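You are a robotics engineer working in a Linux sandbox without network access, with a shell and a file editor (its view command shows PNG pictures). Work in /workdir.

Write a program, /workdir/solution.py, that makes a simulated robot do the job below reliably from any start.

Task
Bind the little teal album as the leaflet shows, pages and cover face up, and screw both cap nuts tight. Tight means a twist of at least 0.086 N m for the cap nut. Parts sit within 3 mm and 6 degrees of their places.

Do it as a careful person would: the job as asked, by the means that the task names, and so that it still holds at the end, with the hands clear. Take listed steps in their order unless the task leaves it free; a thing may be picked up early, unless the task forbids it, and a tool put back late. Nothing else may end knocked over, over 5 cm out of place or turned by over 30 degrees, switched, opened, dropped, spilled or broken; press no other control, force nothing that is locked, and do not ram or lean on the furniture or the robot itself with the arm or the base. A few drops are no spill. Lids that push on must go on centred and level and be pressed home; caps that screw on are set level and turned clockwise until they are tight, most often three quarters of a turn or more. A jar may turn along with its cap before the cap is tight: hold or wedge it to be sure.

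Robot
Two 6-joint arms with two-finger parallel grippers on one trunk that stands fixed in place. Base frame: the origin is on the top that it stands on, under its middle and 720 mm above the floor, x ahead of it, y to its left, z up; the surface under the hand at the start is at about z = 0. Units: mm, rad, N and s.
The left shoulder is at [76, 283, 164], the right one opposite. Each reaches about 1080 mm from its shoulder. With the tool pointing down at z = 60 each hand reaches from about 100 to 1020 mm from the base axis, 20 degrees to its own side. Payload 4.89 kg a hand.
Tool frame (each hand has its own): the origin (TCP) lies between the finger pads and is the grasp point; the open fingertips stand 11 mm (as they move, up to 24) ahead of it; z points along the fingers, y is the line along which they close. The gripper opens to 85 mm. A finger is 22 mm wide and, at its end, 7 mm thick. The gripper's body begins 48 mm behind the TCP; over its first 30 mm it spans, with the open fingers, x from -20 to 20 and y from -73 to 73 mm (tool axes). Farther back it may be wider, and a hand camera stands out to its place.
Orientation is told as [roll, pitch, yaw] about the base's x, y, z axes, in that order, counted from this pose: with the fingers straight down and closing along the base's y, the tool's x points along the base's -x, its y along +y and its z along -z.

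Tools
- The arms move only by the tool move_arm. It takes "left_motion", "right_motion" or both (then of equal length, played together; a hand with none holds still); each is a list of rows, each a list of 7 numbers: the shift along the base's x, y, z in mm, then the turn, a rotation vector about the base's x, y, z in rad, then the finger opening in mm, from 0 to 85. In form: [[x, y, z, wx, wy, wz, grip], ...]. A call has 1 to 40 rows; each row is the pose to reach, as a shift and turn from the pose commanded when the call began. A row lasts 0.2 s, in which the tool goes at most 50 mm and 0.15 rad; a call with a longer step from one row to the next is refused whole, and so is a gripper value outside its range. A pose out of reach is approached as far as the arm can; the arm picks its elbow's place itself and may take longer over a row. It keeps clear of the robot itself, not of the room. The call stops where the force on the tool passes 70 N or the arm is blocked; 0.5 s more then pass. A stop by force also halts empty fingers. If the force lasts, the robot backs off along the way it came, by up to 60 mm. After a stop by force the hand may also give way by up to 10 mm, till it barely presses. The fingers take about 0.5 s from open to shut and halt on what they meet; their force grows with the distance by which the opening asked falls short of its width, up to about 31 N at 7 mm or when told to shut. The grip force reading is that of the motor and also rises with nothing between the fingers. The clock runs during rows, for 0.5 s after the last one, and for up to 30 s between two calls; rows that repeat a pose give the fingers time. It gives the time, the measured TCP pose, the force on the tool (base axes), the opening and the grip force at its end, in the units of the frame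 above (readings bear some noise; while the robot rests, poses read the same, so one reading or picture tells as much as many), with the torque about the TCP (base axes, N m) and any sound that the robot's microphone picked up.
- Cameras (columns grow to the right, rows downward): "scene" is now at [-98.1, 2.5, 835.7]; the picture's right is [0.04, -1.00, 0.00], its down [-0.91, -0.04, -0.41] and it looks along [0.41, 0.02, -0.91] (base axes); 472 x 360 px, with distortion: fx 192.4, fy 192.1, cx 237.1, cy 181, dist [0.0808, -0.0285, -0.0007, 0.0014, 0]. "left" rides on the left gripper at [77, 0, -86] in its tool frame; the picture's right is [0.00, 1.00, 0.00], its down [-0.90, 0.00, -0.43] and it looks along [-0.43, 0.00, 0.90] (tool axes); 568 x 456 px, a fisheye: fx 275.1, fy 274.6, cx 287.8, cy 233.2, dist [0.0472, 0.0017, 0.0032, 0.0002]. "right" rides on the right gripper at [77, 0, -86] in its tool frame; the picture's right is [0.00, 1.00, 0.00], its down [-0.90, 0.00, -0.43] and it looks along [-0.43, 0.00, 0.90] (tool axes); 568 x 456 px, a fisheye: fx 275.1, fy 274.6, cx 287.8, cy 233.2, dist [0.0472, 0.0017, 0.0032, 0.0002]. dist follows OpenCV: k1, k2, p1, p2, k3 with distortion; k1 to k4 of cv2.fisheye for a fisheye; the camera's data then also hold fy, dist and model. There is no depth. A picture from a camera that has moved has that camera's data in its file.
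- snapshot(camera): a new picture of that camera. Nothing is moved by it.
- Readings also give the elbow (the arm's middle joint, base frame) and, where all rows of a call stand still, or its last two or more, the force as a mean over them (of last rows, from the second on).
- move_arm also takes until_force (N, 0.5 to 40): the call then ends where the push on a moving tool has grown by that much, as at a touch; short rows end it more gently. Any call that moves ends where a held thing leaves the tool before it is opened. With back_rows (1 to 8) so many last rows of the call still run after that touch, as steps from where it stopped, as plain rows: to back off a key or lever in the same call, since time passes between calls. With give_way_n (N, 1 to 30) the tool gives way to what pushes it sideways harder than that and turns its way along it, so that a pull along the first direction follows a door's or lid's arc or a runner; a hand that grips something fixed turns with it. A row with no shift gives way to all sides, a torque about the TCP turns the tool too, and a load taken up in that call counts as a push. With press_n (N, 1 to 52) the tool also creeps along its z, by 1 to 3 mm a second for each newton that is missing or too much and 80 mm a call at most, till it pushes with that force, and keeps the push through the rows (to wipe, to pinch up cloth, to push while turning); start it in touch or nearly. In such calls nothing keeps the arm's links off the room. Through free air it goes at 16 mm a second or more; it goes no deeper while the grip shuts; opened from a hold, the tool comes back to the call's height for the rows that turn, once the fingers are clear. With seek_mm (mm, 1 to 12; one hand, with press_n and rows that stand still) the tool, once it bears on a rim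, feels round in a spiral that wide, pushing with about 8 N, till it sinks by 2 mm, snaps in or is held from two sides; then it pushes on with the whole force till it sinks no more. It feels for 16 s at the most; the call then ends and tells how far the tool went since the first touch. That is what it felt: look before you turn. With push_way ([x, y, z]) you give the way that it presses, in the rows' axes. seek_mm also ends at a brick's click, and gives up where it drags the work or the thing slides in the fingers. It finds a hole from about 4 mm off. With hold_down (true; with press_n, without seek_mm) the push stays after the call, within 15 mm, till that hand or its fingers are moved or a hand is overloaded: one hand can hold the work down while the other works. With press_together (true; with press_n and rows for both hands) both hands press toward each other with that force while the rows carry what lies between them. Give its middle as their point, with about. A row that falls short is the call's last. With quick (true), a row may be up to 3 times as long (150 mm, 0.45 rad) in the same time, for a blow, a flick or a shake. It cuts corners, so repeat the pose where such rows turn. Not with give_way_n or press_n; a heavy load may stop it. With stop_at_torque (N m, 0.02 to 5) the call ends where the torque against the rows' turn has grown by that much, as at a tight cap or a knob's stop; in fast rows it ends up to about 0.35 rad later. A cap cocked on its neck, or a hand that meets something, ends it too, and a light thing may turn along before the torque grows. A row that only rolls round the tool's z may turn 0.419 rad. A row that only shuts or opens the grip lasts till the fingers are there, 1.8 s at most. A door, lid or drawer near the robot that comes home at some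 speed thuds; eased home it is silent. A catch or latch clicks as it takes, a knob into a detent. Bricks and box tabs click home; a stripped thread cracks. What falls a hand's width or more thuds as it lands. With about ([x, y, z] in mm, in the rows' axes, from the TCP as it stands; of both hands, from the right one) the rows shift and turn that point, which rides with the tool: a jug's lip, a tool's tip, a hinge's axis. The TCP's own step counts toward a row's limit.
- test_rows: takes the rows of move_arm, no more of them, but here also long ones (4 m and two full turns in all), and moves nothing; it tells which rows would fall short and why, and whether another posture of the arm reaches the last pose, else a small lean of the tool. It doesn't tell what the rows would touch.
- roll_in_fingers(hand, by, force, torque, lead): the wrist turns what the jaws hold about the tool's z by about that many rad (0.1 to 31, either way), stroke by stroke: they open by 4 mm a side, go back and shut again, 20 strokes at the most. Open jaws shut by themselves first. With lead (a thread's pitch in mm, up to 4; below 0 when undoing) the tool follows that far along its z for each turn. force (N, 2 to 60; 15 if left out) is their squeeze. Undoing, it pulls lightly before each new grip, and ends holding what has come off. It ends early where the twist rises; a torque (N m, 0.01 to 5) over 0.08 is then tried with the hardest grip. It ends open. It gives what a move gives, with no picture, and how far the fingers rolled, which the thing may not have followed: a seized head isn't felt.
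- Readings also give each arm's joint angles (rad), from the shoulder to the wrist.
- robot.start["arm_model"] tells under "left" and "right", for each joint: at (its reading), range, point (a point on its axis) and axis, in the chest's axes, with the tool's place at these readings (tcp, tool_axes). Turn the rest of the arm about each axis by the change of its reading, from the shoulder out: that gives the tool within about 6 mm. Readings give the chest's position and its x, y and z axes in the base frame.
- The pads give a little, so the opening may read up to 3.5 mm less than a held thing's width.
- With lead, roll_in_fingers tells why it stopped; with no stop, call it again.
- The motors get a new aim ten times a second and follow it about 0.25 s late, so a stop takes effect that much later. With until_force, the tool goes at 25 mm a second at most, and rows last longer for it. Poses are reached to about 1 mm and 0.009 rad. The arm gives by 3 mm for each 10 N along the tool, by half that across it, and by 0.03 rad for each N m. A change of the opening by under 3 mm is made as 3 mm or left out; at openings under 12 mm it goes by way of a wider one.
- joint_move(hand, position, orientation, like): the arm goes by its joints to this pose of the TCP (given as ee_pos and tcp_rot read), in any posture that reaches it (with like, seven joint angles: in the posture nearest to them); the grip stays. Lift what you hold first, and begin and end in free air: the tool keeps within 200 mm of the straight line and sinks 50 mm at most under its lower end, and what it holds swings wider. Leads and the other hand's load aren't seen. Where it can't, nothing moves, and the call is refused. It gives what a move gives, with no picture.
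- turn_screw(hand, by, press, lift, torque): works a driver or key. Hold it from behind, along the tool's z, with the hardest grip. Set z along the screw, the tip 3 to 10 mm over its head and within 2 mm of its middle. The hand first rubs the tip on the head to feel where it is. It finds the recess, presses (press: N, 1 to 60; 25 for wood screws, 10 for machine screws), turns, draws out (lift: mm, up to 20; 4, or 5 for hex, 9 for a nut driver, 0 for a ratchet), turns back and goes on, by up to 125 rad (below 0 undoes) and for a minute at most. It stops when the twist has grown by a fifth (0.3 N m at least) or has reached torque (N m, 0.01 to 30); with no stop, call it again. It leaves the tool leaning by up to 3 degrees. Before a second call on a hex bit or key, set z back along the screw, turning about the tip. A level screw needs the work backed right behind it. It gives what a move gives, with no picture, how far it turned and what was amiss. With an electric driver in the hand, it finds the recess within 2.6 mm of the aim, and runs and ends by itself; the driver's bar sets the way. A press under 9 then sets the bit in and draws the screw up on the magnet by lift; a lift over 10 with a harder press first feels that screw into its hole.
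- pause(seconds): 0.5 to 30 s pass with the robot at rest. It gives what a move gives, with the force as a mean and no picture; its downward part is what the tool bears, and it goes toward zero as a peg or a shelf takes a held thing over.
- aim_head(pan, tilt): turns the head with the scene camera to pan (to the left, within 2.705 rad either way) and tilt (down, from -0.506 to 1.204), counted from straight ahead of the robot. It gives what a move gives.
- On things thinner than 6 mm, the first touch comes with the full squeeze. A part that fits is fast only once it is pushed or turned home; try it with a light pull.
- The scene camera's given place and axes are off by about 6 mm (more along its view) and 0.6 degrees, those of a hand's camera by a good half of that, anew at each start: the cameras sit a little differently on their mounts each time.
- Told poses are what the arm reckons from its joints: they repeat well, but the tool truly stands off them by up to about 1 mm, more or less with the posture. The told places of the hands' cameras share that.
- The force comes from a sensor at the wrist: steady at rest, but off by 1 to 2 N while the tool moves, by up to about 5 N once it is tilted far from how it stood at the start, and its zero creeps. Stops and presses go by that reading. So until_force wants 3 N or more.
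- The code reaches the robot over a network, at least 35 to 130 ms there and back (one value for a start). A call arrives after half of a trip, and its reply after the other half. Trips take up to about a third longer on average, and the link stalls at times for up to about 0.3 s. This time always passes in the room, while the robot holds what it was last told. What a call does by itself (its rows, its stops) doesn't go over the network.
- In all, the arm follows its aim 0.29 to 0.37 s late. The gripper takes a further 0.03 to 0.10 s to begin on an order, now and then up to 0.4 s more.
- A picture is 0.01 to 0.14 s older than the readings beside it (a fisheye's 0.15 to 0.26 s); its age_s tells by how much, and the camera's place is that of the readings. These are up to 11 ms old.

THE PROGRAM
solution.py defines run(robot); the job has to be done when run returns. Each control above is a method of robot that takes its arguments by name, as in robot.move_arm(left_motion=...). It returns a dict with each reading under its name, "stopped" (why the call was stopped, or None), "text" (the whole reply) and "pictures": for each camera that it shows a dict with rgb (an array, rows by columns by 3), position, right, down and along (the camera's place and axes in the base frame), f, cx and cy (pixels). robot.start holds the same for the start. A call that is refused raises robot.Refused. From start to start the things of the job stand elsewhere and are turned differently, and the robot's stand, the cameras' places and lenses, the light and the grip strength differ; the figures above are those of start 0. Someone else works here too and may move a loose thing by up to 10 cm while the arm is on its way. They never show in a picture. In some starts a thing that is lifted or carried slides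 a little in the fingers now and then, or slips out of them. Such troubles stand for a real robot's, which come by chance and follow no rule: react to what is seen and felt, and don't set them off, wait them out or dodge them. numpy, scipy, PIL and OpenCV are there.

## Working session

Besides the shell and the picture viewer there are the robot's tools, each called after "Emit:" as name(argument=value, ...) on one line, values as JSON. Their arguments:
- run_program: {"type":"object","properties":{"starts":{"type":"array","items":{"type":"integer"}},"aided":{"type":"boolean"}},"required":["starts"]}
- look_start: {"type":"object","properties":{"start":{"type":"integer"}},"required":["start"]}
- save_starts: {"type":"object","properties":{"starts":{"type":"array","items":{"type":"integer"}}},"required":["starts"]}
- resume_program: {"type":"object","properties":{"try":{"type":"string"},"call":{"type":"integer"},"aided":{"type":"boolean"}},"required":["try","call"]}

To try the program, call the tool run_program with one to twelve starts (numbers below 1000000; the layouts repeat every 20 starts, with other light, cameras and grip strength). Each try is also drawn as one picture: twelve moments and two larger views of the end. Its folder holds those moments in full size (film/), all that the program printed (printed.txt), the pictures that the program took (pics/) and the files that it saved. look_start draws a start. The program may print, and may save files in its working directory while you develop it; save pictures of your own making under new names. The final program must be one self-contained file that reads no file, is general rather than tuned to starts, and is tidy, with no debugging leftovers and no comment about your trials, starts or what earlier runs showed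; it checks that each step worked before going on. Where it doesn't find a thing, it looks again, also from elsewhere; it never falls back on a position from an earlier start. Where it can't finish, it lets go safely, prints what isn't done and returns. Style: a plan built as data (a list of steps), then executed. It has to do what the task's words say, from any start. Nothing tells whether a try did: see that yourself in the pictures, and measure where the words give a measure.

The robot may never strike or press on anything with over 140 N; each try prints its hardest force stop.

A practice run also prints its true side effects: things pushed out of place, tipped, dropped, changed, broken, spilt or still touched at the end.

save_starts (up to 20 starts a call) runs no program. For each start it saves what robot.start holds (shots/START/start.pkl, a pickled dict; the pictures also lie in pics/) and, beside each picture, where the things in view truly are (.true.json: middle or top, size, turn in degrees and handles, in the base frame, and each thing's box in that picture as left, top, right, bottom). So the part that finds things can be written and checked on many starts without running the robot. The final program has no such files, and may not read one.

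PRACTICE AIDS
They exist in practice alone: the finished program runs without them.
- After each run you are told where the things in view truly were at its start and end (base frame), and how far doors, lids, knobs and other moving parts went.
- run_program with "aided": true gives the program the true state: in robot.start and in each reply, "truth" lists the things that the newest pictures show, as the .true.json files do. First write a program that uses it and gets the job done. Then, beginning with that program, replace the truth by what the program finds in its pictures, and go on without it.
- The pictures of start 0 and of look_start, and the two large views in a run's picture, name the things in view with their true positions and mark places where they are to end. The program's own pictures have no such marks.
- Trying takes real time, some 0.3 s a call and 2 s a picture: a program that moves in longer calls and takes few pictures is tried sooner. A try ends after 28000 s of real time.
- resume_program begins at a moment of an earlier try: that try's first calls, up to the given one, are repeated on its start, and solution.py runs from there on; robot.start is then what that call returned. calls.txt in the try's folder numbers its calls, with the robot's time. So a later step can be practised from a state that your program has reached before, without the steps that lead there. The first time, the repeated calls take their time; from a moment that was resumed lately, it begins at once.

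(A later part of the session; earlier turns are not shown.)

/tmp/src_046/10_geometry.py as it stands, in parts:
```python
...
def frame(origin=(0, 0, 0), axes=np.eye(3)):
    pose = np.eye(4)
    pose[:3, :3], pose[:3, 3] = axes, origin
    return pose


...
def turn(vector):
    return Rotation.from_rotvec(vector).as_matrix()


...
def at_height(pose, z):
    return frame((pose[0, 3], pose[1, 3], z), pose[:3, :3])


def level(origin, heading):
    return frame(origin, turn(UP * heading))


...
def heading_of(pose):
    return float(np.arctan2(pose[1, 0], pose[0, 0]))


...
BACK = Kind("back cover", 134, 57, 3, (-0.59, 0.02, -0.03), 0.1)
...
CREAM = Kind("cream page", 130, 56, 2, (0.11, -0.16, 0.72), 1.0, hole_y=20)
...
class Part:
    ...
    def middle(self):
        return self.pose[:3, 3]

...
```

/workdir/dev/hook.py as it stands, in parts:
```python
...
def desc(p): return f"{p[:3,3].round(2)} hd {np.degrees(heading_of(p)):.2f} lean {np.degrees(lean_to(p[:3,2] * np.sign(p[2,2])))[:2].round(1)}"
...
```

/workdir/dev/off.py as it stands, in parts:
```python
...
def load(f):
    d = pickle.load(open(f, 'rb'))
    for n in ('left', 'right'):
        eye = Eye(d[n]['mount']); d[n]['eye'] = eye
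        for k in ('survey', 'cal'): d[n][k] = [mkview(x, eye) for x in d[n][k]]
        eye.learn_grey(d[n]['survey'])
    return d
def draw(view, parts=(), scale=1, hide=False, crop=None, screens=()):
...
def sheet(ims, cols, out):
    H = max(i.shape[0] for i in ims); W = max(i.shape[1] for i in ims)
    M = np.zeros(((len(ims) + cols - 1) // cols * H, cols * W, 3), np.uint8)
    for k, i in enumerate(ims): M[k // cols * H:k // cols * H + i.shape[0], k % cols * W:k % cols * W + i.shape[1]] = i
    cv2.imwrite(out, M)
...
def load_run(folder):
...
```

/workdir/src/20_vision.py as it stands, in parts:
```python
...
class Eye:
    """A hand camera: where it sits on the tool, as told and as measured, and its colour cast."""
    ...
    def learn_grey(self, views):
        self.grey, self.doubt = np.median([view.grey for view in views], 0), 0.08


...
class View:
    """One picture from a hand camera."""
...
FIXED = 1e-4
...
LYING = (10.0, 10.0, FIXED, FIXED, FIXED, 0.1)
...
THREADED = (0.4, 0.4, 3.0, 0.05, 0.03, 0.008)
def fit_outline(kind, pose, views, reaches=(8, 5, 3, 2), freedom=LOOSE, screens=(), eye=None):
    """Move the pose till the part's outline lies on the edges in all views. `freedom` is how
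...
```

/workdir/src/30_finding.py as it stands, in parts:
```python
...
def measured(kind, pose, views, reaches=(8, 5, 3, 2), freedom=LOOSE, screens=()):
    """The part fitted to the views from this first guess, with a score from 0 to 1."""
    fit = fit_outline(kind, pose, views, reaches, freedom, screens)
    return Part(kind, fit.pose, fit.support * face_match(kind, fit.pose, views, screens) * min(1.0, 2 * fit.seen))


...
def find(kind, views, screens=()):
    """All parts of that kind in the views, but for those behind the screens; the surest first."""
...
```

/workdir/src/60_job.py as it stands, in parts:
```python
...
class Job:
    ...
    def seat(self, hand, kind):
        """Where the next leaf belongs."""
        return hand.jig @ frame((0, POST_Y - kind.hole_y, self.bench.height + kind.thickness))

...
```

View /workdir/m.png

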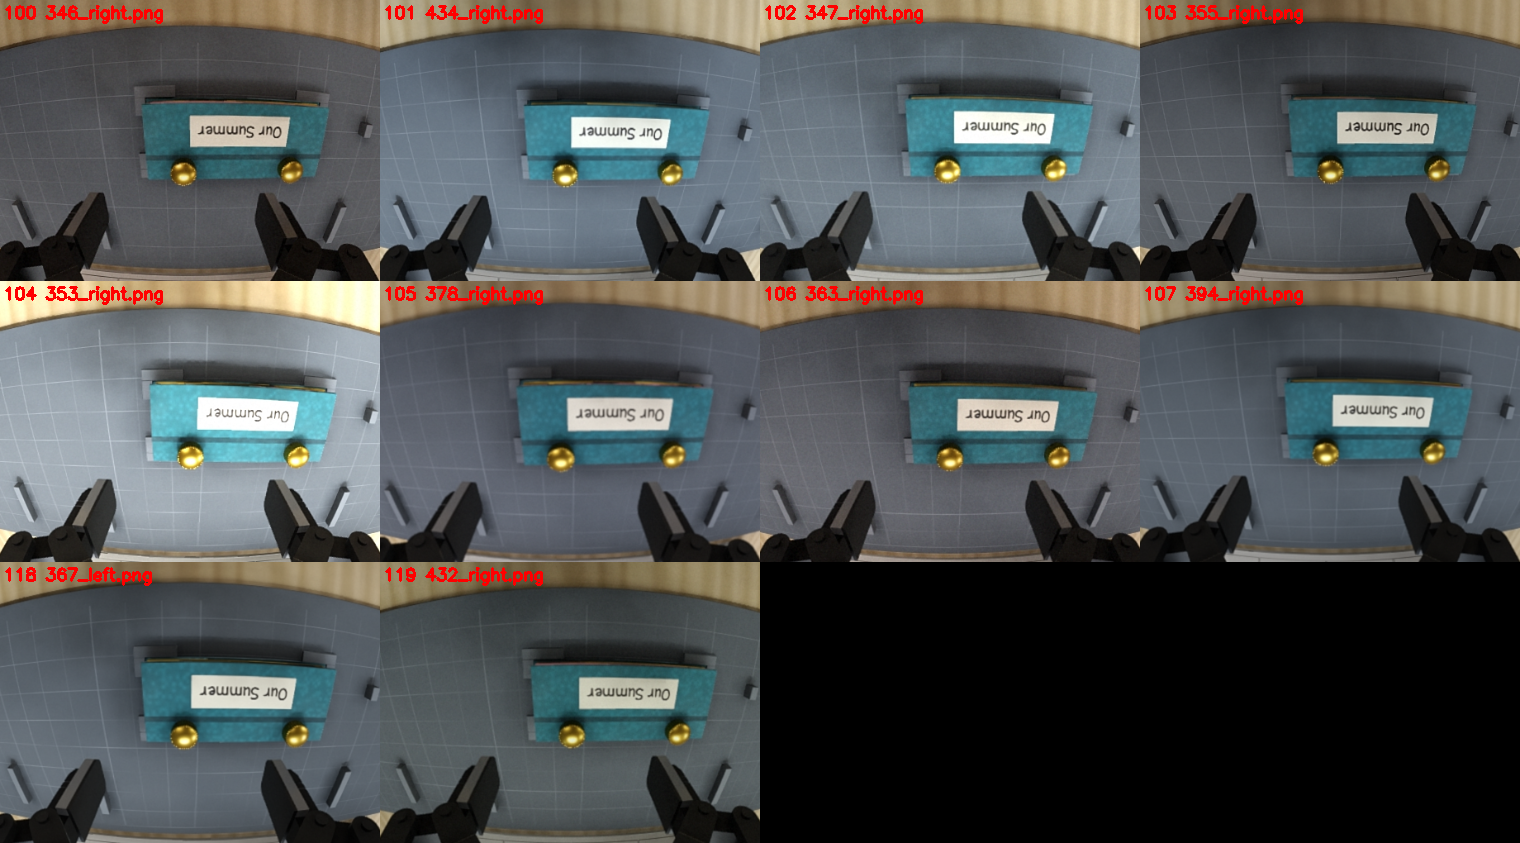

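Emit:
run_program(starts=[108,109,110,111,112,113,114,115,116,117], aided=false)

```text
start 108: the program ran to its end; ended at 894 s after 338 calls; force stops 0; side effects: none; picture: runs/047_start108/film.png
truly, at the start (base frame, mm): yellow album page middle [350.0, -283.0, 16.0], turned 132.0 degrees; spacer strip middle [314.0, 141.0, 8.0], turned 95.0 degrees; pink album page middle [446.0, 335.0, 13.0], turned -31.0 degrees; spacer strip middle [318.0, -472.0, 18.0], turned 82.0 degrees; cream album page middle [395.0, 105.0, 17.0], turned -91.0 degrees; front cover middle [290.0, -395.0, 18.0], turned -88.0 degrees; cap nut middle [469.0, -310.0, 9.0], turned 80.0 degrees; cap nut middle [419.0, -378.0, 12.0], turned 61.0 degrees; quilt square middle [818.0, -382.0, 160.0], its own corners [[973.0, -210.0, 160.0], [669.0, -228.0, 163.0], [674.0, -534.0, 161.0], [977.0, -518.0, 167.0]], 100% lying open; ironing board middle [820.0, -350.0, -281.0], turned -90.0 degrees; album leaflet middle [570.0, -65.0, 133.0], turned -90.0 degrees; iron heat dial middle [820.0, 45.0, 238.0], turned to 0.0 degrees (shut 0.0, open 270.0); iron middle [820.0, 60.0, 235.0], turned -90.0 degrees; album project board middle [340.0, -65.0, 8.0], turned -90.0 degrees; back cover middle [300.0, -65.0, 20.0], turned -90.0 degrees
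truly, at the end (base frame, mm): yellow album page middle [300.0, -64.0, 11.0], turned -90.0 degrees; pink album page middle [300.0, -65.0, 17.0], turned -90.0 degrees; front cover middle [300.0, -65.0, 23.0], turned -90.0 degrees; cap nut middle [320.0, -105.0, 30.0], turned -26.0 degrees; cap nut middle [319.0, -25.0, 30.0], turned 87.0 degrees; album leaflet middle [570.0, -65.0, 133.0], turned -90.0 degrees
truly, parts that move: iron heat dial turns from 0 (shut) to 270 (open) degrees: 0 at the start, 0 to 0 on the way, 0 at the end
Setback: the cap nut has to be stood level first
The album is bound.

start 109: the program ran to its end; ended at 851 s after 322 calls; force stops 0; side effects: none; picture: runs/047_start109/film.png
truly, at the start (base frame, mm): yellow album page middle [386.0, -163.0, 15.0], turned -9.0 degrees; spacer strip middle [439.0, 363.0, 12.0], turned -66.0 degrees; pink album page middle [229.0, 201.0, 9.0], turned 107.0 degrees; spacer strip middle [266.0, -99.0, 8.0], turned 146.0 degrees; cream album page middle [395.0, 205.0, 17.0], turned -91.0 degrees; front cover middle [290.0, -295.0, 18.0], turned -88.0 degrees; cap nut middle [238.0, -114.0, 12.0], turned -167.0 degrees; cap nut middle [230.0, 25.0, 12.0], turned -139.0 degrees; album leaflet middle [570.0, 35.0, 133.0], turned -90.0 degrees; quilt square middle [818.0, -282.0, 160.0], its own corners [[973.0, -110.0, 160.0], [669.0, -128.0, 163.0], [674.0, -434.0, 161.0], [977.0, -418.0, 167.0]], 100% lying open; ironing board middle [820.0, -250.0, -281.0], turned -90.0 degrees; iron heat dial middle [820.0, 145.0, 238.0], turned to 0.0 degrees (shut 0.0, open 270.0); iron middle [820.0, 160.0, 235.0], turned -90.0 degrees; album project board middle [340.0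, 35.0, 8.0], turned -90.0 degrees; back cover middle [300.0, 35.0, 20.0], turned -90.0 degrees
truly, at the end (base frame, mm): yellow album page middle [300.0, 35.0, 12.0], turned -91.0 degrees; pink album page middle [300.0, 35.0, 17.0], turned -91.0 degrees; cream album page middle [288.0, 33.0, 20.0], turned -90.0 degrees; front cover middle [300.0, 35.0, 23.0], turned -91.0 degrees; cap nut middle [320.0, -6.0, 30.0], turned 151.0 degrees; cap nut middle [320.0, 74.0, 30.0], turned -177.0 degrees
truly, parts that move: iron heat dial turns from 0 (shut) to 270 (open) degrees: 0 at the start, 0 to 0 on the way, 0 at the end
Setback: the right hand was stopped: stopped in row 8 (right hand): the held thing left the tool; the commanded pose is now the measured one
Setback: the left hand was stopped: stopped in row 11 (left hand): the held thing left the tool; the commanded pose is now the measured one
The album is bound.

start 110: the program ran to its end; ended at 835 s after 338 calls; force stops 0; side effects: none; picture: runs/047_start110/film.png
truly, at the start (base frame, mm): yellow album page middle [340.0, -255.0, 9.0], turned 53.0 degrees; spacer strip middle [210.0, 41.0, 7.0], turned 4.0 degrees; pink album page middle [461.0, 312.0, 8.0], turned 23.0 degrees; spacer strip middle [399.0, -452.0, 17.0], turned -166.0 degrees; cream album page middle [395.0, 105.0, 17.0], turned -91.0 degrees; front cover middle [290.0, -395.0, 18.0], turned -88.0 degrees; cap nut middle [213.0, -165.0, 9.0], turned 152.0 degrees; cap nut middle [397.0, -501.0, 12.0], turned 139.0 degrees; quilt square middle [818.0, -382.0, 160.0], its own corners [[973.0, -210.0, 160.0], [669.0, -228.0, 163.0], [674.0, -534.0, 161.0], [977.0, -518.0, 167.0]], 100% lying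 open; album leaflet middle [570.0, -65.0, 133.0], turned -90.0 degrees; ironing board middle [820.0, -350.0, -281.0], turned -90.0 degrees; iron heat dial middle [820.0, 45.0, 238.0], turned to 0.0 degrees (shut 0.0, open 270.0); iron middle [820.0, 60.0, 235.0], turned -90.0 degrees
truly, at the end (base frame, mm): yellow album page middle [300.0, -65.0, 11.0], turned -90.0 degrees; pink album page middle [301.0, -65.0, 17.0], turned -90.0 degrees; front cover middle [300.0, -65.0, 23.0], turned -89.0 degrees; cap nut middle [320.0, -105.0, 30.0], turned 9.0 degrees; cap nut middle [319.0, -25.0, 30.0], turned -180.0 degrees; album leaflet middle [570.0, -65.0, 133.0], turned -90.0 degrees
truly, parts that move: iron heat dial turns from 0 (shut) to 270 (open) degrees: 0 at the start, 0 to 0 on the way, 0 at the end
Setback: the cap nut has to be stood level first
The album is bound.

start 111: the program ran to its end; ended at 957 s after 384 calls; force stops 0; side effects: none; picture: runs/047_start111/film.png
truly, at the start (base frame, mm): yellow album page middle [380.0, -203.0, 16.0], turned -11.0 degrees; spacer strip middle [243.0, 99.0, 8.0], turned -15.0 degrees; pink album page middle [331.0, 245.0, 14.0], turned -164.0 degrees; spacer strip middle [426.0, -344.0, 13.0], turned 96.0 degrees; cream album page middle [397.0, 56.0, 17.0], turned -116.0 degrees; front cover middle [290.0, -395.0, 18.0], turned -88.0 degrees; cap nut middle [275.0, -289.0, 12.0], turned -147.0 degrees; cap nut middle [445.0, -422.0, 12.0], turned -53.0 degrees; quilt square middle [818.0, -382.0, 160.0], its own corners [[973.0, -210.0, 160.0], [669.0, -228.0, 163.0], [674.0, -534.0, 161.0], [977.0, -518.0, 167.0]], 100% lying open; album leaflet middle [570.0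, -65.0, 133.0], turned -90.0 degrees; iron heat dial middle [820.0, 45.0, 238.0], turned to 0.0 degrees (shut 0.0, open 270.0); ironing board middle [820.0, -350.0, -281.0], turned -90.0 degrees; iron middle [820.0, 60.0, 235.0], turned -90.0 degrees; album project board middle [340.0, -65.0, 8.0], turned -90.0 degrees; back cover middle [300.0, -65.0, 20.0], turned -90.0 degrees
truly, at the end (base frame, mm): yellow album page middle [301.0, -66.0, 12.0], turned -90.0 degrees; pink album page middle [300.0, -66.0, 17.0], turned -89.0 degrees; front cover middle [300.0, -66.0, 23.0], turned -89.0 degrees; cap nut middle [320.0, -105.0, 30.0], turned -163.0 degrees; cap nut middle [320.0, -25.0, 30.0], turned -45.0 degrees; album leaflet middle [570.0, -65.0, 133.0], turned -90.0 degrees
truly, parts that move: iron heat dial turns from 0 (shut) to 270 (open) degrees: 0 at the start, 0 to 0 on the way, 0 at the end
Setback: the yellow page had to be pushed clear first
Setback: the yellow page slipped out of the fingers
Setback: the pink page had to be pushed clear first
The album is bound.

start 112: the program ran to its end; ended at 814 s after 318 calls; force stops 0; side effects: none; picture: runs/047_start112/film.png
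truly, at the start (base frame, mm): yellow album page middle [417.0, -188.0, 19.0], turned -97.0 degrees; spacer strip middle [219.0, 133.0, 7.0], turned -82.0 degrees; pink album page middle [436.0, 240.0, 14.0], turned -134.0 degrees; spacer strip middle [371.0, -482.0, 8.0], turned 7.0 degrees; cream album page middle [391.0, 46.0, 16.0], turned -90.0 degrees; front cover middle [290.0, -395.0, 18.0], turned -88.0 degrees; cap nut middle [325.0, 80.0, 12.0], turned 2.0 degrees; cap nut middle [247.0, -40.0, 12.0], turned 107.0 degrees; album leaflet middle [570.0, -65.0, 133.0], turned -90.0 degrees; iron heat dial middle [820.0, 45.0, 238.0], turned to 0.0 degrees (shut 0.0, open 270.0); iron middle [820.0, 60.0, 235.0], turned -90.0 degrees; album project board middle [340.0, -65.0, 8.0], turned -90.0 degrees; quilt square middle [818.0, -382.0, 160.0], its own corners [[973.0, -210.0, 160.0], [669.0, -228.0, 163.0], [674.0, -534.0, 161.0], [977.0, -518.0, 167.0]], 100% lying open; back cover middle [300.0, -65.0, 20.0], turned -90.0 degrees; ironing board middle [820.0, -350.0, -281.0], turned -90.0 degrees
truly, at the end (base frame, mm): yellow album page middle [300.0, -65.0, 11.0], turned -90.0 degrees; pink album page middle [300.0, -65.0, 17.0], turned -90.0 degrees; front cover middle [300.0, -65.0, 23.0], turned -90.0 degrees; cap nut middle [319.0, -25.0, 30.0], turned -40.0 degrees; cap nut middle [320.0, -105.0, 30.0], turned 45.0 degrees; album leaflet middle [570.0, -65.0, 133.0], turned -90.0 degrees
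truly, parts that move: iron heat dial turns from 0 (shut) to 270 (open) degrees: 0 at the start, 0 to 0 on the way, 0 at the end
The album is bound.

start 113: the program ran to its end; ended at 893 s after 380 calls; force stops 0; side effects: none; picture: runs/047_start113/film.png
truly, at the start (base frame, mm): yellow album page middle [375.0, -196.0, 17.0], turned -162.0 degrees; spacer strip middle [375.0, 297.0, 15.0], turned 81.0 degrees; pink album page middle [208.0, 149.0, 8.0], turned 45.0 degrees; spacer strip middle [433.0, -435.0, 8.0], turned 89.0 degrees; cream album page middle [403.0, 27.0, 15.0], turned 113.0 degrees; front cover middle [290.0, -395.0, 18.0], turned -88.0 degrees; cap nut middle [223.0, -46.0, 12.0], turned 52.0 degrees; cap nut middle [226.0, -299.0, 12.0], turned 55.0 degrees; album leaflet middle [570.0, -65.0, 133.0], turned -90.0 degrees; quilt square middle [818.0, -382.0, 160.0], its own corners [[973.0, -210.0, 160.0], [669.0, -228.0, 163.0], [674.0, -534.0, 161.0], [977.0, -518.0, 167.0]], 100% lying open; iron heat dial middle [820.0, 45.0, 238.0], turned to 0.0 degrees (shut 0.0, open 270.0); iron middle [820.0, 60.0, 235.0], turned -90.0 degrees; ironing board middle [820.0, -350.0, -281.0], turned -90.0 degrees; album project board middle [340.0, -65.0, 8.0], turned -90.0 degrees; back cover middle [300.0, -65.0, 20.0], turned -90.0 degrees
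truly, at the end (base frame, mm): yellow album page middle [299.0, -65.0, 11.0], turned -90.0 degrees; pink album page middle [300.0, -66.0, 17.0], turned -89.0 degrees; front cover middle [299.0, -65.0, 23.0], turned -89.0 degrees; cap nut middle [319.0, -25.0, 30.0], turned 22.0 degrees; cap nut middle [320.0, -105.0, 30.0], turned 23.0 degrees; album leaflet middle [570.0, -65.0, 133.0], turned -90.0 degrees
truly, parts that move: iron heat dial turns from 0 (shut) to 270 (open) degrees: 0 at the start, 0 to 0 on the way, 0 at the end
Setback: the cap nut has to be stood level first
The album is bound.

start 114: the program ran to its end; ended at 907 s after 367 calls; force stops 0; side effects: none; picture: runs/047_start114/film.png
truly, at the start (base frame, mm): yellow album page middle [386.0, -287.0, 19.0], turned -93.0 degrees; spacer strip middle [394.0, 194.0, 18.0], turned 127.0 degrees; pink album page middle [393.0, 373.0, 9.0], turned 23.0 degrees; spacer strip middle [240.0, -237.0, 8.0], turned 2.0 degrees; cream album page middle [395.0, -6.0, 13.0], turned 67.0 degrees; front cover middle [290.0, -395.0, 18.0], turned -88.0 degrees; cap nut middle [222.0, -78.0, 12.0], turned 135.0 degrees; cap nut middle [466.0, -460.0, 9.0], turned -56.0 degrees; quilt square middle [818.0, -382.0, 160.0], its own corners [[973.0, -210.0, 160.0], [669.0, -228.0, 163.0], [674.0, -534.0, 161.0], [977.0, -518.0, 167.0]], 100% lying open; ironing board middle [820.0, -350.0, -281.0], turned -90.0 degrees; iron heat dial middle [820.0, 45.0, 238.0], turned to 0.0 degrees (shut 0.0, open 270.0); album leaflet middle [570.0, -65.0, 133.0], turned -90.0 degrees; iron middle [820.0, 60.0, 235.0], turned -90.0 degrees; album project board middle [340.0, -65.0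, 8.0], turned -90.0 degrees; back cover middle [300.0, -65.0, 20.0], turned -90.0 degrees
truly, at the end (base frame, mm): yellow album page middle [300.0, -65.0, 11.0], turned -89.0 degrees; pink album page middle [300.0, -66.0, 17.0], turned -89.0 degrees; front cover middle [300.0, -66.0, 23.0], turned -89.0 degrees; cap nut middle [320.0, -25.0, 30.0], turned 112.0 degrees; cap nut middle [320.0, -105.0, 30.0], turned -82.0 degrees; album leaflet middle [570.0, -65.0, 133.0], turned -90.0 degrees
truly, parts that move: iron heat dial turns from 0 (shut) to 270 (open) degrees: 0 at the start, 0 to 0 on the way, 0 at the end
Setback: the cream page is no longer where it was
Setback: the cream page had to be pushed clear first
Setback: the cap nut has to be stood level first
The album is bound.

start 115: the program ran to its end; ended at 815 s after 325 calls; force stops 0; side effects: none; picture: runs/047_start115/film.png
truly, at the start (base frame, mm): yellow album page middle [374.0, -158.0, 15.0], turned -39.0 degrees; spacer strip middle [291.0, 205.0, 18.0], turned 64.0 degrees; pink album page middle [418.0, 349.0, 14.0], turned -180.0 degrees; spacer strip middle [215.0, -249.0, 12.0], turned 134.0 degrees; cream album page middle [378.0, 183.0, 15.0], turned 32.0 degrees; front cover middle [290.0, -345.0, 18.0], turned -88.0 degrees; cap nut middle [247.0, -134.0, 12.0], turned -79.0 degrees; cap nut middle [246.0, 1.0, 12.0], turned -134.0 degrees; album leaflet middle [570.0, -15.0, 133.0], turned -90.0 degrees; quilt square middle [818.0, -332.0, 160.0], its own corners [[973.0, -160.0, 160.0], [669.0, -177.0, 163.0], [674.0, -484.0, 161.0], [977.0, -468.0, 167.0]], 100% lying open; iron heat dial middle [820.0, 95.0, 238.0], turned to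 0.0 degrees (shut 0.0, open 270.0); iron middle [820.0, 110.0, 235.0], turned -90.0 degrees; ironing board middle [820.0, -300.0, -281.0], turned -90.0 degrees; album project board middle [340.0, -15.0, 8.0], turned -90.0 degrees; back cover middle [300.0, -15.0, 20.0], turned -90.0 degrees
truly, at the end (base frame, mm): yellow album page middle [300.0, -16.0, 11.0], turned -89.0 degrees; pink album page middle [300.0, -15.0, 17.0], turned -89.0 degrees; front cover middle [300.0, -16.0, 23.0], turned -89.0 degrees; cap nut middle [320.0, 25.0, 30.0], turned -92.0 degrees; cap nut middle [320.0, -55.0, 30.0], turned -138.0 degrees
truly, parts that move: iron heat dial turns from 0 (shut) to 270 (open) degrees: 0 at the start, 0 to 0 on the way, 0 at the end
The album is bound.

start 116: the program ran to its end; ended at 822 s after 344 calls; force stops 0; side effects: none; picture: runs/047_start116/film.png
truly, at the start (base frame, mm): yellow album page middle [347.0, -206.0, 16.0], turned 91.0 degrees; spacer strip middle [284.0, 141.0, 8.0], turned -76.0 degrees; pink album page middle [385.0, 389.0, 14.0], turned 128.0 degrees; spacer strip middle [411.0, -418.0, 7.0], turned 8.0 degrees; cream album page middle [345.0, 155.0, 17.0], turned -91.0 degrees; front cover middle [240.0, -345.0, 18.0], turned -88.0 degrees; cap nut middle [310.0, -303.0, 12.0], turned 173.0 degrees; cap nut middle [302.0, -345.0, 12.0], turned 111.0 degrees; iron heat dial middle [770.0, 95.0, 238.0], turned to 0.0 degrees (shut 0.0, open 270.0); iron middle [770.0, 110.0, 235.0], turned -90.0 degrees; quilt square middle [768.0, -332.0, 160.0], its own corners [[923.0, -160.0, 160.0], [619.0, -178.0, 163.0], [624.0, -484.0, 161.0], [927.0, -468.0, 167.0]], 100% lying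 open; ironing board middle [770.0, -300.0, -281.0], turned -90.0 degrees; album leaflet middle [529.0, 57.0, 133.0], turned -90.0 degrees
truly, at the end (base frame, mm): yellow album page middle [250.0, -15.0, 11.0], turned -90.0 degrees; pink album page middle [251.0, -16.0, 17.0], turned -89.0 degrees; front cover middle [250.0, -15.0, 23.0], turned -90.0 degrees; cap nut middle [270.0, 25.0, 30.0], turned -172.0 degrees; cap nut middle [270.0, -55.0, 30.0], turned 136.0 degrees; quilt square middle [768.0, -332.0, 160.0], its own corners [[923.0, -160.0, 160.0], [619.0, -178.0, 163.0], [624.0, -484.0, 161.0], [927.0, -468.0, 167.0]], 100% lying open; album leaflet middle [529.0, 57.0, 133.0], turned -90.0 degrees
truly, parts that move: iron heat dial turns from 0 (shut) to 270 (open) degrees: 0 at the start, 0 to 0 on the way, 0 at the end
Setback: the cap nut has moved
Setback: the cap nut is no longer where it was
The album is bound.

start 117: the program ran to its end; ended at 1605 s after 585 calls; force stops 0; side effects: none; picture: runs/047_start117/film.png
truly, at the start (base frame, mm): yellow album page middle [362.0, -238.0, 14.0], turned -29.0 degrees; spacer strip middle [409.0, 178.0, 8.0], turned 4.0 degrees; pink album page middle [426.0, 256.0, 15.0], turned 28.0 degrees; spacer strip middle [327.0, -436.0, 19.0], turned -118.0 degrees; cream album page middle [343.0, 91.0, 12.0], turned 63.0 degrees; front cover middle [290.0, -395.0, 18.0], turned -88.0 degrees; cap nut middle [228.0, 26.0, 12.0], turned -76.0 degrees; cap nut middle [213.0, -139.0, 9.0], turned -54.0 degrees; album leaflet middle [570.0, -65.0, 133.0], turned -90.0 degrees; iron heat dial middle [820.0, 45.0, 238.0], turned to 0.0 degrees (shut 0.0, open 270.0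); album project board middle [340.0, -65.0, 8.0], turned -90.0 degrees; iron middle [820.0, 60.0, 235.0], turned -90.0 degrees; quilt square middle [818.0, -382.0, 160.0], its own corners [[973.0, -210.0, 160.0], [669.0, -227.0, 163.0], [674.0, -534.0, 161.0], [977.0, -518.0, 167.0]], 100% lying open; back cover middle [300.0, -65.0, 20.0], turned -90.0 degrees; ironing board middle [820.0, -350.0, -281.0], turned -90.0 degrees
truly, at the end (base frame, mm): yellow album page middle [301.0, -65.0, 12.0], turned -90.0 degrees; pink album page middle [301.0, -64.0, 17.0], turned -90.0 degrees; front cover middle [301.0, -64.0, 23.0], turned -90.0 degrees; cap nut middle [321.0, -24.0, 30.0], turned -142.0 degrees; cap nut middle [321.0, -104.0, 30.0], turned 146.0 degrees; album leaflet middle [570.0, -65.0, 133.0], turned -90.0 degrees
truly, parts that move: iron heat dial turns from 0 (shut) to 270 (open) degrees: 0 at the start, 0 to 0 on the way, 0 at the end
Setback: the right hand was stopped: stopped in row 7 (right hand): the held thing left the tool; the commanded pose is now the measured one
Setback: the spacer strip slipped out of the fingers
Setback: the cream page had to be pushed clear first
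Setback: the fingers did not take hold of the cream page
Setback: the cream page had to be pushed clear first
Setback: the cream page sits askew in the fingers
Setback: the cream page does not lie down on the stack
Setback: the cream page sits askew in the fingers
Setback: the cap nut has to be stood level first
The album is bound.
```

```bash
cd /workdir && cat dev/pv.py; ls runs/047_start109/pics | grep png | tr '\n' ' '; grep -n "snapshot\|roll" runs/047_start109/calls.txt | awk '{print $1,$2,$4}' | tr '\n' ';' | cut -c1-3000
```

```text
"""pv.py run scale cols idx... : montage of the program's pictures by log index (1-based)"""
import sys, glob, cv2, numpy as np
run=sys.argv[1]; sc=float(sys.argv[2]); cols=int(sys.argv[3])
files = sorted((f for f in glob.glob(f'/workdir/runs/{run}/pics/*.png') if not f.split('/')[-1].startswith('000_') and 'scene' not in f), key=lambda f: int(f.split('/')[-1].split('_')[0]))
import pickle, os
if os.path.exists(f'/workdir/runs/{run}/meta.pkl'):
    n=len(pickle.load(open(f'/workdir/runs/{run}/meta.pkl','rb'))['views']); files=files[len(files)-n:]
crop=None; idx=[]
for a in sys.argv[4:]:
    if ',' in a: crop=[int(x) for x in a.split(',')]
    else: idx.append(int(a))
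ims=[]
for i in idx:
    im=cv2.imread(files[i-1])
    if crop: im=im[crop[1]:crop[3],crop[0]:crop[2]]
    im=cv2.resize(im,None,fx=sc,fy=sc,interpolation=cv2.INTER_CUBIC if sc>=1 else cv2.INTER_AREA)
    cv2.putText(im,f'{i} '+files[i-1].split('/')[-1][:-4],(5,15),0,0.5,(0,255,255),1)
    ims.append(im)
H=max(i.shape[0] for i in ims); W=max(i.shape[1] for i in ims)
rows=(len(ims)+cols-1)//cols
M=np.zeros((rows*H,cols*W,3),np.uint8)
for k,i in enumerate(ims):
    M[k//cols*H:k//cols*H+i.shape[0],k%cols*W:k%cols*W+i.shape[1]]=i
cv2.imwrite('/workdir/m.png',M)
000_left.png 000_right.png 000_scene.png 002_left.png 005_right.png 007_left.png 009_left.png 012_left.png 016_right.png 018_right.png 020_right.png 023_right.png 025_right.png 029_right.png 031_right.png 039_left.png 042_left.png 046_left.png 048_left.png 059_right.png 064_right.png 071_right.png 075_left.png 076_right.png 080_left.png 084_right.png 087_right.png 091_right.png 100_right.png 105_left.png 109_left.png 114_left.png 120_left.png 123_right.png 124_left.png 127_left.png 129_left.png 135_left.png 138_left.png 143_left.png 150_left.png 155_right.png 156_left.png 158_left.png 160_left.png 166_left.png 172_right.png 175_right.png 180_right.png 186_right.png 189_left.png 190_right.png 192_right.png 195_right.png 200_right.png 206_left.png 211_left.png 216_left.png 219_right.png 223_left.png 226_left.png 229_left.png 238_right.png 243_right.png 248_right.png 252_left.png 253_right.png 255_right.png 257_right.png 262_right.png 265_right.png 269_right.png 274_right.png 279_right.png 282_left.png 283_right.png 284_right.png 286_right.png 288_right.png 292_right.png 312_right.png 315_right.png 318_right.png 321_right.png 326_right.png 332_right.png 335_left.png 336_right.png 337_right.png 339_right.png 342_right.png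 360_right.png 363_right.png 2:2 2.1 snapshot;4:4 5.2 snapshot;6:6 7.4 snapshot;8:8 9.7 snapshot;10:10 12.1 snapshot;13:13 17.7 snapshot;15:15 20.1 snapshot;17:17 22.4 snapshot;19:19 28.8 snapshot;21:21 30.5 snapshot;24:24 37.5 snapshot;26:26 39.3 snapshot;32:32 54.8 snapshot;34:34 56.5 snapshot;37:37 63.6 snapshot;39:39 65.4 snapshot;47:47 95.3 snapshot;52:52 99.3 snapshot;57:57 109.8 snapshot;60:60 113.6 snapshot;61:61 113.7 snapshot;65:65 119.2 snapshot;68:68 123.7 snapshot;71:71 128.0 snapshot;74:74 132.2 snapshot;81:81 149.2 snapshot;86:86 156.9 snapshot;89:89 161.2 snapshot;94:94 165.0 snapshot;99:99 174.0 snapshot;102:102 178.6 snapshot;103:103 178.8 snapshot;105:105 181.5 snapshot;107:107 186.7 snapshot;112:112 194.9 snapshot;115:115 198.9 snapshot;120:120 202.8 snapshot;126:126 214.0 snapshot;130:130 220.7 snapshot;131:131 220.8 snapshot;133:133 223.3 snapshot;135:135 227.9 snapshot;140:140 235.5 snapshot;145:145 243.5 snapshot;148:148 247.7 snapshot;153:153 252.0 snapshot;158:158 261.5 snapshot;161:161 266.5 snapshot;162:162 266.6 snapshot;164:164 269.4 snapshot;166:166 273.3 snapshot;171:171 280.9 snapshot;176:176 289.1 snapshot;181:181 292.5 snapshot;186:186 301.3 snapshot;189:189 303.8 snapshot;192:192 308.6 snapshot;195:195 312.9 snapshot;198:198 317.1 snapshot;206:206 332.0 snapshot;211:211 335.4 snapshot;216:216 344.4 snapshot;219:219 348.4 snapshot;220:220 348.5 snapshot;222:222 351.2 snapshot;224:224 354.2 snapshot;229:229 362.0 snapshot;232:232 364.9 snapshot;235:235 369.1 snapshot;240:240 372.8 snapshot;245:245 381.7 snapshot;248:248 384.1 snapshot;249:249 384.2 snapshot;250:250 384.2 snapshot;252:252 386.6 snapshot;254:254 388.2 snapshot;257:257 392.8 snapshot;258:258 447.4 roll_in_fingers;261:261 507.1 roll_in_fingers;266:266 567.2 roll_in_fingers;269:269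 601.1 roll_in_fingers;273:273 606.3 snapshot;276:276 610.5 snapshot;279:279 616.1 snapshot;282:282 620.4 snapshot;287:287 624.0 snapshot;292:292 632.9 snapshot;295:295 635.5 snapshot;296:296 635.8 snapshot;297:297 635.8 snapshot;299:299 638.2 snapshot;302:302 642.8 snapshot;303:303 697.4 roll_in_fingers;308:308 761.0 roll_in_fingers;310:310 817.3 roll_in_fingers;313:313 837.9 roll_in_fingers;317:317 842.9 snapshot;320:320 847.0 snapshot;
```

```bash
cd /workdir && python3 - <<'E'
import cv2,numpy as np
t=[]
for n in ['206_left','211_left','216_left','223_left','226_left','229_left','253_right','255_right','363_right']:
    im=cv2.imread(f'runs/047_start109/pics/{n}.png')[20:400,40:540]
    cv2.putText(im,n,(5,15),0,0.5,(0,255,255),1); t.append(im)
cv2.imwrite('m.png',np.vstack([np.hstack(t[i:i+3]) for i in (0,3,6)]))
E
```

```text
(no output)
```

View /workdir/m.png

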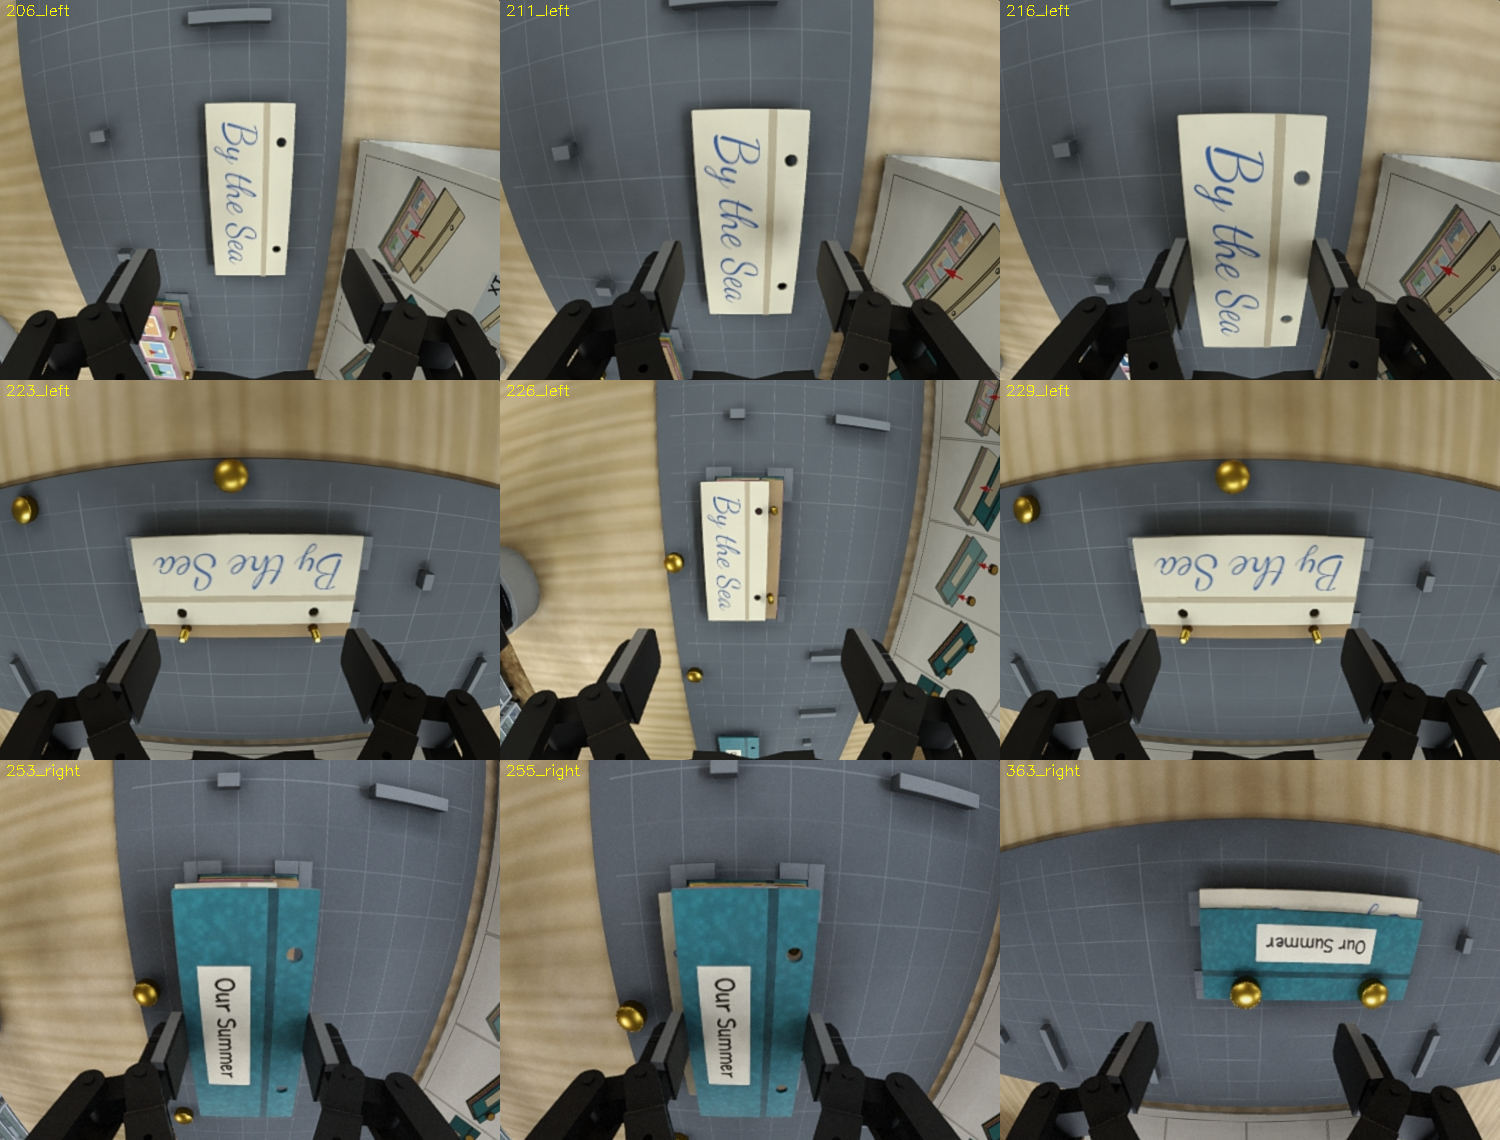

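```bash
cd /workdir && cat runs/047_start109/pics/223_left.json; echo; cat dev/off.py; cat dev/st.py; cat dev/hook.py; grep -h "on posts?" runs/04[0-5]*/log.txt | sed -E 's/ +/ /g' | awk '{for(i=1;i<=NF;i++) if($i=="rise") print $(i-1)}' | sort -n | uniq -c | tr '\n' ';'
```

```text
{"position": [224.3, 34.8, 162.7], "right": [0.0025, 1.0, 0.0041], "down": [0.9034, -0.0039, 0.4288], "along": [0.4288, 0.0026, -0.9034], "f": 275.1, "cx": 287.8, "cy": 233.2, "fy": 274.6, "dist": [0.0472, 0.0017, 0.0032, 0.0002], "model": "fisheye", "age_s": 0.21}
"""offline helpers"""
import pickle, glob, sys, time, types
import numpy as np, cv2
src = ''.join(open(f).read() for f in sorted(glob.glob('/workdir/src/*.py')))
mod = types.ModuleType('sol'); sys.modules['sol'] = mod
exec(compile(src, 'sol', 'exec'), mod.__dict__)
globals().update({k: v for k, v in mod.__dict__.items() if not k.startswith('__')})
np.set_printoptions(precision=2, suppress=True, linewidth=200)
def mkview(d, eye):
    v = View.__new__(View); v.__dict__.update(d); v.rgb = v.rgb.astype(np.float32); v.eye = eye
    return v
def load(f):
    d = pickle.load(open(f, 'rb'))
    for n in ('left', 'right'):
        eye = Eye(d[n]['mount']); d[n]['eye'] = eye
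        for k in ('survey', 'cal'): d[n][k] = [mkview(x, eye) for x in d[n][k]]
        eye.learn_grey(d[n]['survey'])
    return d
def draw(view, parts=(), scale=1, hide=False, crop=None, screens=()):
    im = np.clip(view.rgb, 0, 255).astype(np.uint8)[..., ::-1].copy()
    im = cv2.resize(im, None, fx=scale, fy=scale, interpolation=cv2.INTER_CUBIC)
    allp = []
    for kind, pose in parts:
        p = outline(kind, pose, view)[0]; s = view.sees(p, screens)
        for q, ok in zip((view.project(p) + 0.5) * scale - 0.5, s):
            if abs(q).max() < 1e4: cv2.circle(im, tuple(int(x * 16) for x in q), 12, (0, 0, 255) if ok else (255, 0, 0), -1, cv2.LINE_AA, 4); allp.append(q)
    if hide:
        for b in view.gripper():
            c = placed(b.pose, grid((-1, 1), (-1, 1), (-1, 1)) * b.half)
            for i in range(8):
                for j in range(i):
                    if bin(i ^ j).count('1') == 1:
                        q = view.project(np.linspace(c[i], c[j], 12)) * scale
                        cv2.polylines(im, [q.astype(np.int32)], False, (0, 255, 0), 1)
    if crop and allp:
        c = np.median(allp, 0).astype(int); w, h = crop
        x0 = int(np.clip(c[0] - w // 2, 0, im.shape[1] - w)); y0 = int(np.clip(c[1] - h // 2, 0, im.shape[0] - h))
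        im = im[y0:y0 + h, x0:x0 + w]
    return im[::-1, ::-1] if False else im
def sheet(ims, cols, out):
    H = max(i.shape[0] for i in ims); W = max(i.shape[1] for i in ims)
    M = np.zeros(((len(ims) + cols - 1) // cols * H, cols * W, 3), np.uint8)
    for k, i in enumerate(ims): M[k // cols * H:k // cols * H + i.shape[0], k % cols * W:k % cols * W + i.shape[1]] = i
    cv2.imwrite(out, M)
def desc(p): return f"{p[:3,3]} hd {np.degrees(heading_of(p)):.2f} lean {np.degrees(lean_to(p[:3,2]))[:2]}"
def load_run(folder):
    d = pickle.load(open(folder + '/meta.pkl', 'rb'))
    eyes = {}
    for n, e in d['eyes'].items():
        eyes[n] = Eye(e['mount']); eyes[n].__dict__.update(e)
    files = sorted((f for f in glob.glob(folder + '/pics/*.png') if not f.split('/')[-1].startswith('000_') and 'scene' not in f), key=lambda f: int(f.split('/')[-1].split('_')[0]))
    V = []; files = files[len(files) - len(d['views']):]
    for x, f in zip(d['views'], files):
        x = dict(x); x['rgb'] = cv2.imread(f)[..., ::-1]; x.pop('grey', None)
        v = mkview(x, eyes[x['hand']]); v.file = f; V.append(v)
    return V, d['extra']
NAMES={BACK:'back cover',FRONT:'front cover',YELLOW:'yellow album page',PINK:'pink album page',CREAM:'cream album page',SPACER:'spacer strip',NUT:'cap nut'}
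from off import *
mod.note=lambda *a:None; mod.desc=desc
KINDS={k.name:k for k in (BACK,FRONT,YELLOW,PINK,CREAM,SPACER,NUT)}
def mkhand(n):
    h=Hand.__new__(Hand); h.name=n; h.side=1 if n=='left' else -1; h.base=np.array([60,420*h.side]); h.grip=85.; h.shoulder_height=163.9; h.load=None
    return h
def state(run,cp):
    st=pickle.loads(pickle.load(open(f'/workdir/runs/{run}/states.pkl','rb'))[cp])
    up=lambda t: Part(KINDS[t[0]],*t[1:])
    B=Bench(st['board'],st['leaflet'],[YELLOW,SPACER,PINK,SPACER,CREAM,FRONT,NUT,NUT])
    for t in st['bound']: B.bind(up(t))
    B.loose=[up(t) for t in st['loose']]
    return B,[mkhand('left'),mkhand('right')],st


# ---- development hook
import pickle as _pickle, time as _time, traceback as _tb
_LOG = open('log.txt', 'w'); _META = []; _T = {}
def note(*a):
    np.set_printoptions(precision=2, suppress=True, linewidth=250)
    print(f'[{len(_META)}]', *a, file=_LOG); _LOG.flush()
def desc(p): return f"{p[:3,3].round(2)} hd {np.degrees(heading_of(p)):.2f} lean {np.degrees(lean_to(p[:3,2] * np.sign(p[2,2])))[:2].round(1)}"
_look = Hand.look
def _hook_look(self):
    v = _look(self)
    _META.append(dict(hand=self.name, eye=v.eye, **{k: x for k, x in v.__dict__.items() if k not in ('eye', 'rgb')}))
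    return v
Hand.look = _hook_look
def _dump(extra=None):
    out = [{k: x for k, x in m.items() if k != 'eye'} for m in _META]
    eyes = {m['hand']: dict(m['eye'].__dict__) for m in _META}
    _pickle.dump(dict(views=out, eyes=eyes, extra=extra), open('meta.pkl', 'wb'))
_KINDS = {k.name: k for k in (BACK, FRONT, YELLOW, PINK, CREAM, SPACER, NUT)}
_JOB = []; _STATES = []
_bench_init = Bench.__init__
def _hook_bench(self, board, leaflet, wanted):
    _bench_init(self, board, leaflet, wanted); self._leaflet_pose = leaflet
Bench.__init__ = _hook_bench
def _pp(p): return p and (p.kind.name, p.pose, p.score, p.failures)
def _up(t): return t and Part(_KINDS[t[0]], *t[1:])
def checkpoint(tag):
    job = _JOB[0]; b = job.bench
    if b is None: return
    st = dict(tag=tag, time=max(h.reply['time'] for h in job.hands), step=_T.get('step', 0), busy=job.busy and job.busy.name,
              hands=[dict(bias=h.bias, aim=h.aim, grip=h.grip, eye=dict(h.eye.__dict__), jig=h.jig, load=_pp(h.load)) for h in job.hands],
              board=b.board, leaflet=b._leaflet_pose, bound=[_pp(p) for p in b.bound], loose=[_pp(p) for p in b.loose])
    _STATES.append(_pickle.dumps(st)); _pickle.dump(_STATES, open('states.pkl', 'wb'))
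    _dump()
    print(f'   <cp {len(_STATES) - 1} t={st["time"]}>', file=_LOG)
_job_init = Job.__init__
RESUME = None
def _hook_job(self, robot, wanted):
    if RESUME and not all(n in robot.start.get('pictures', {}) for n in ('left', 'right')):
        robot.start['pictures'] = {n: dict(position=[0, 0, 0], right=[1, 0, 0], down=[0, 1, 0], along=[0, 0, 1]) for n in ('left', 'right')}
    _job_init(self, robot, wanted); _JOB.append(self)
    if RESUME:
        st = _pickle.loads(RESUME[min(RESUME, key=lambda t: abs(t - robot.start['time']))])
        for h, d in zip(self.hands, st['hands']):
            h.bias, h.aim, h.grip, h.jig, h.load = d['bias'], d['aim'], d['grip'], d['jig'], _up(d['load']); h.eye.__dict__.update(d['eye'])
            if h.name == st['busy']: self.busy = h
        self.bench = Bench(st['board'], st['leaflet'], wanted)
        for t in st['bound']: self.bench.bind(_up(t))
        self.bench.loose = [_up(t) for t in st['loose']]
        del PLAN[:st['step']]; _T['step'] = st['step'] - 1
        Job.board_stays = lambda self: True
        if st['tag'] == 'mishap': self.tidy_hand()
Job.__init__ = _hook_job
_note = note
def note(*a):
    _note(*a)
    if a[0] == '=====':
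        _T['step'] = _T.get('step', -1) + 1; checkpoint('step')
    elif a[0] == 'MISHAP': checkpoint('mishap')
_run = run
def run(robot):
    try:
        _run(robot)
    except Exception:
        note(_tb.format_exc()); print(_tb.format_exc()[-600:])
    finally:
        _dump()
     17 0.0;      3 0.01;      4 0.02;      2 0.03;      1 0.04;      1 0.05;      3 0.06;      3 0.07;      1 0.08;      2 0.12;      2 0.14;      1 0.16;      2 0.17;      1 0.19;      2 0.2;      1 0.22;      1 0.23;      1 0.26;      1 0.28;      1 0.29;      1 0.3;      1 0.32;      1 0.33;      2 0.36;      2 0.37;      1 0.38;      2 0.39;      1 0.41;      1 0.42;      1 0.47;      1 0.56;      1 0.62;      1 0.73;      2 0.76;      1 0.77;      1 0.78;      5 0.79;      2 0.8;      4 0.81;      2 0.83;      4 0.84;      1 0.85;      2 0.87;      1 0.88;      5 0.89;     10 0.9;     12 0.91;     31 0.92;     34 0.93;     27 0.94;      9 0.95;      2 0.96;      1 0.97;
```

```bash
cd /workdir && cat > dev/fin.py <<'E'
"""rebuild views and calibration of a final-build run from its pictures"""
from st import *
import json
def load_final(run):
    fs=sorted((f for f in glob.glob(f'/workdir/runs/{run}/pics/*.png') if not f.split('/')[-1].startswith('000_') and 'scene' not in f), key=lambda f:int(f.split('/')[-1].split('_')[0]))
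    V0,_=load_run('/workdir/runs/045_start88')
    eyes={n:Eye(next(v for v in V0 if v.hand==n).eye.mount) for n in ('left','right')}
    V={}
    for f in fs:
        n=f.split('_')[-1][:-4]; d=json.load(open(f[:-4]+'.json')); d['rgb']=cv2.imread(f)[...,::-1]
        v=View(d,eyes[n],85.0); v.hand=n; v.file=f; V[int(f.split('/')[-1].split('_')[0])]=v
    L=list(V.values())
    far=L[2:8]
    for n in eyes: eyes[n].learn_grey([v for v in far if v.hand==n])
    c=find(BACK,far)[0]; guess=level((*c.middle[:2],9),heading_of(c.pose)); jig={}
    for n,vs in (('right',L[8:12]),('left',L[12:16])):
        fit=fit_outline(BACK,guess,vs,(20,14,9,6,4),(10,10,1,FIXED,FIXED,0.1),eye=eyes[n])
        fit=fit_outline(BACK,at_height(fit.pose,9.3),vs+[v for v in far if v.hand==n],(4,3,2,2),LYING,eye=eyes[n])
        jig[n]=fit_outline(BACK,fit.pose,vs,(2,2),LYING).pose
    return V,jig
E
cd dev && cat > /tmp/t.py <<'E'
from fin import *
V,jig=load_final('047_start109')
print({k:desc(v) for k,v in jig.items()})
kind=CREAM; seat=jig['left']@frame((0,0,10+2)); ims=[]
for k in (223,229):
    view=V[k]
    part=measured(kind,seat,[view],(3,2,2),THREADED); print(k,desc(part.pose),part.score)
    for rise,pitch in ((5,0),(4,0.06),(4,-0.06),(10,0),(8,0.12),(8,-0.12),(15,0)):
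        g=seat@frame((0,0,rise),turn((0,pitch,0)))
        h=measured(kind,g,[view],(6,4,3,2),THREADED); f=fit_outline(kind,g,[view],(6,4,3,2),THREADED)
        print('  ',rise,pitch,desc(h.pose),round(h.score,2),round(f.support,2),f.sides)
        if part.score<0.7: part=h if h.score>part.score+0.1 else part
    ims.append(draw(view,[(kind,part.pose)],2,crop=(700,400)))
sheet(ims,2,'/workdir/m.png')
E
PYTHONPATH=. python3 /tmp/t.py
```

```text
Traceback (most recent call last):
  File "/tmp/t.py", line 1, in <module>
    from fin import *
  File "/workdir/dev/fin.py", line 2, in <module>
    from st import *
  File "/workdir/dev/st.py", line 1, in <module>
    from off import *
  File "/workdir/dev/off.py", line 3, in <module>
    import numpy as np, cv2
ModuleNotFoundError: No module named 'cv2'
```

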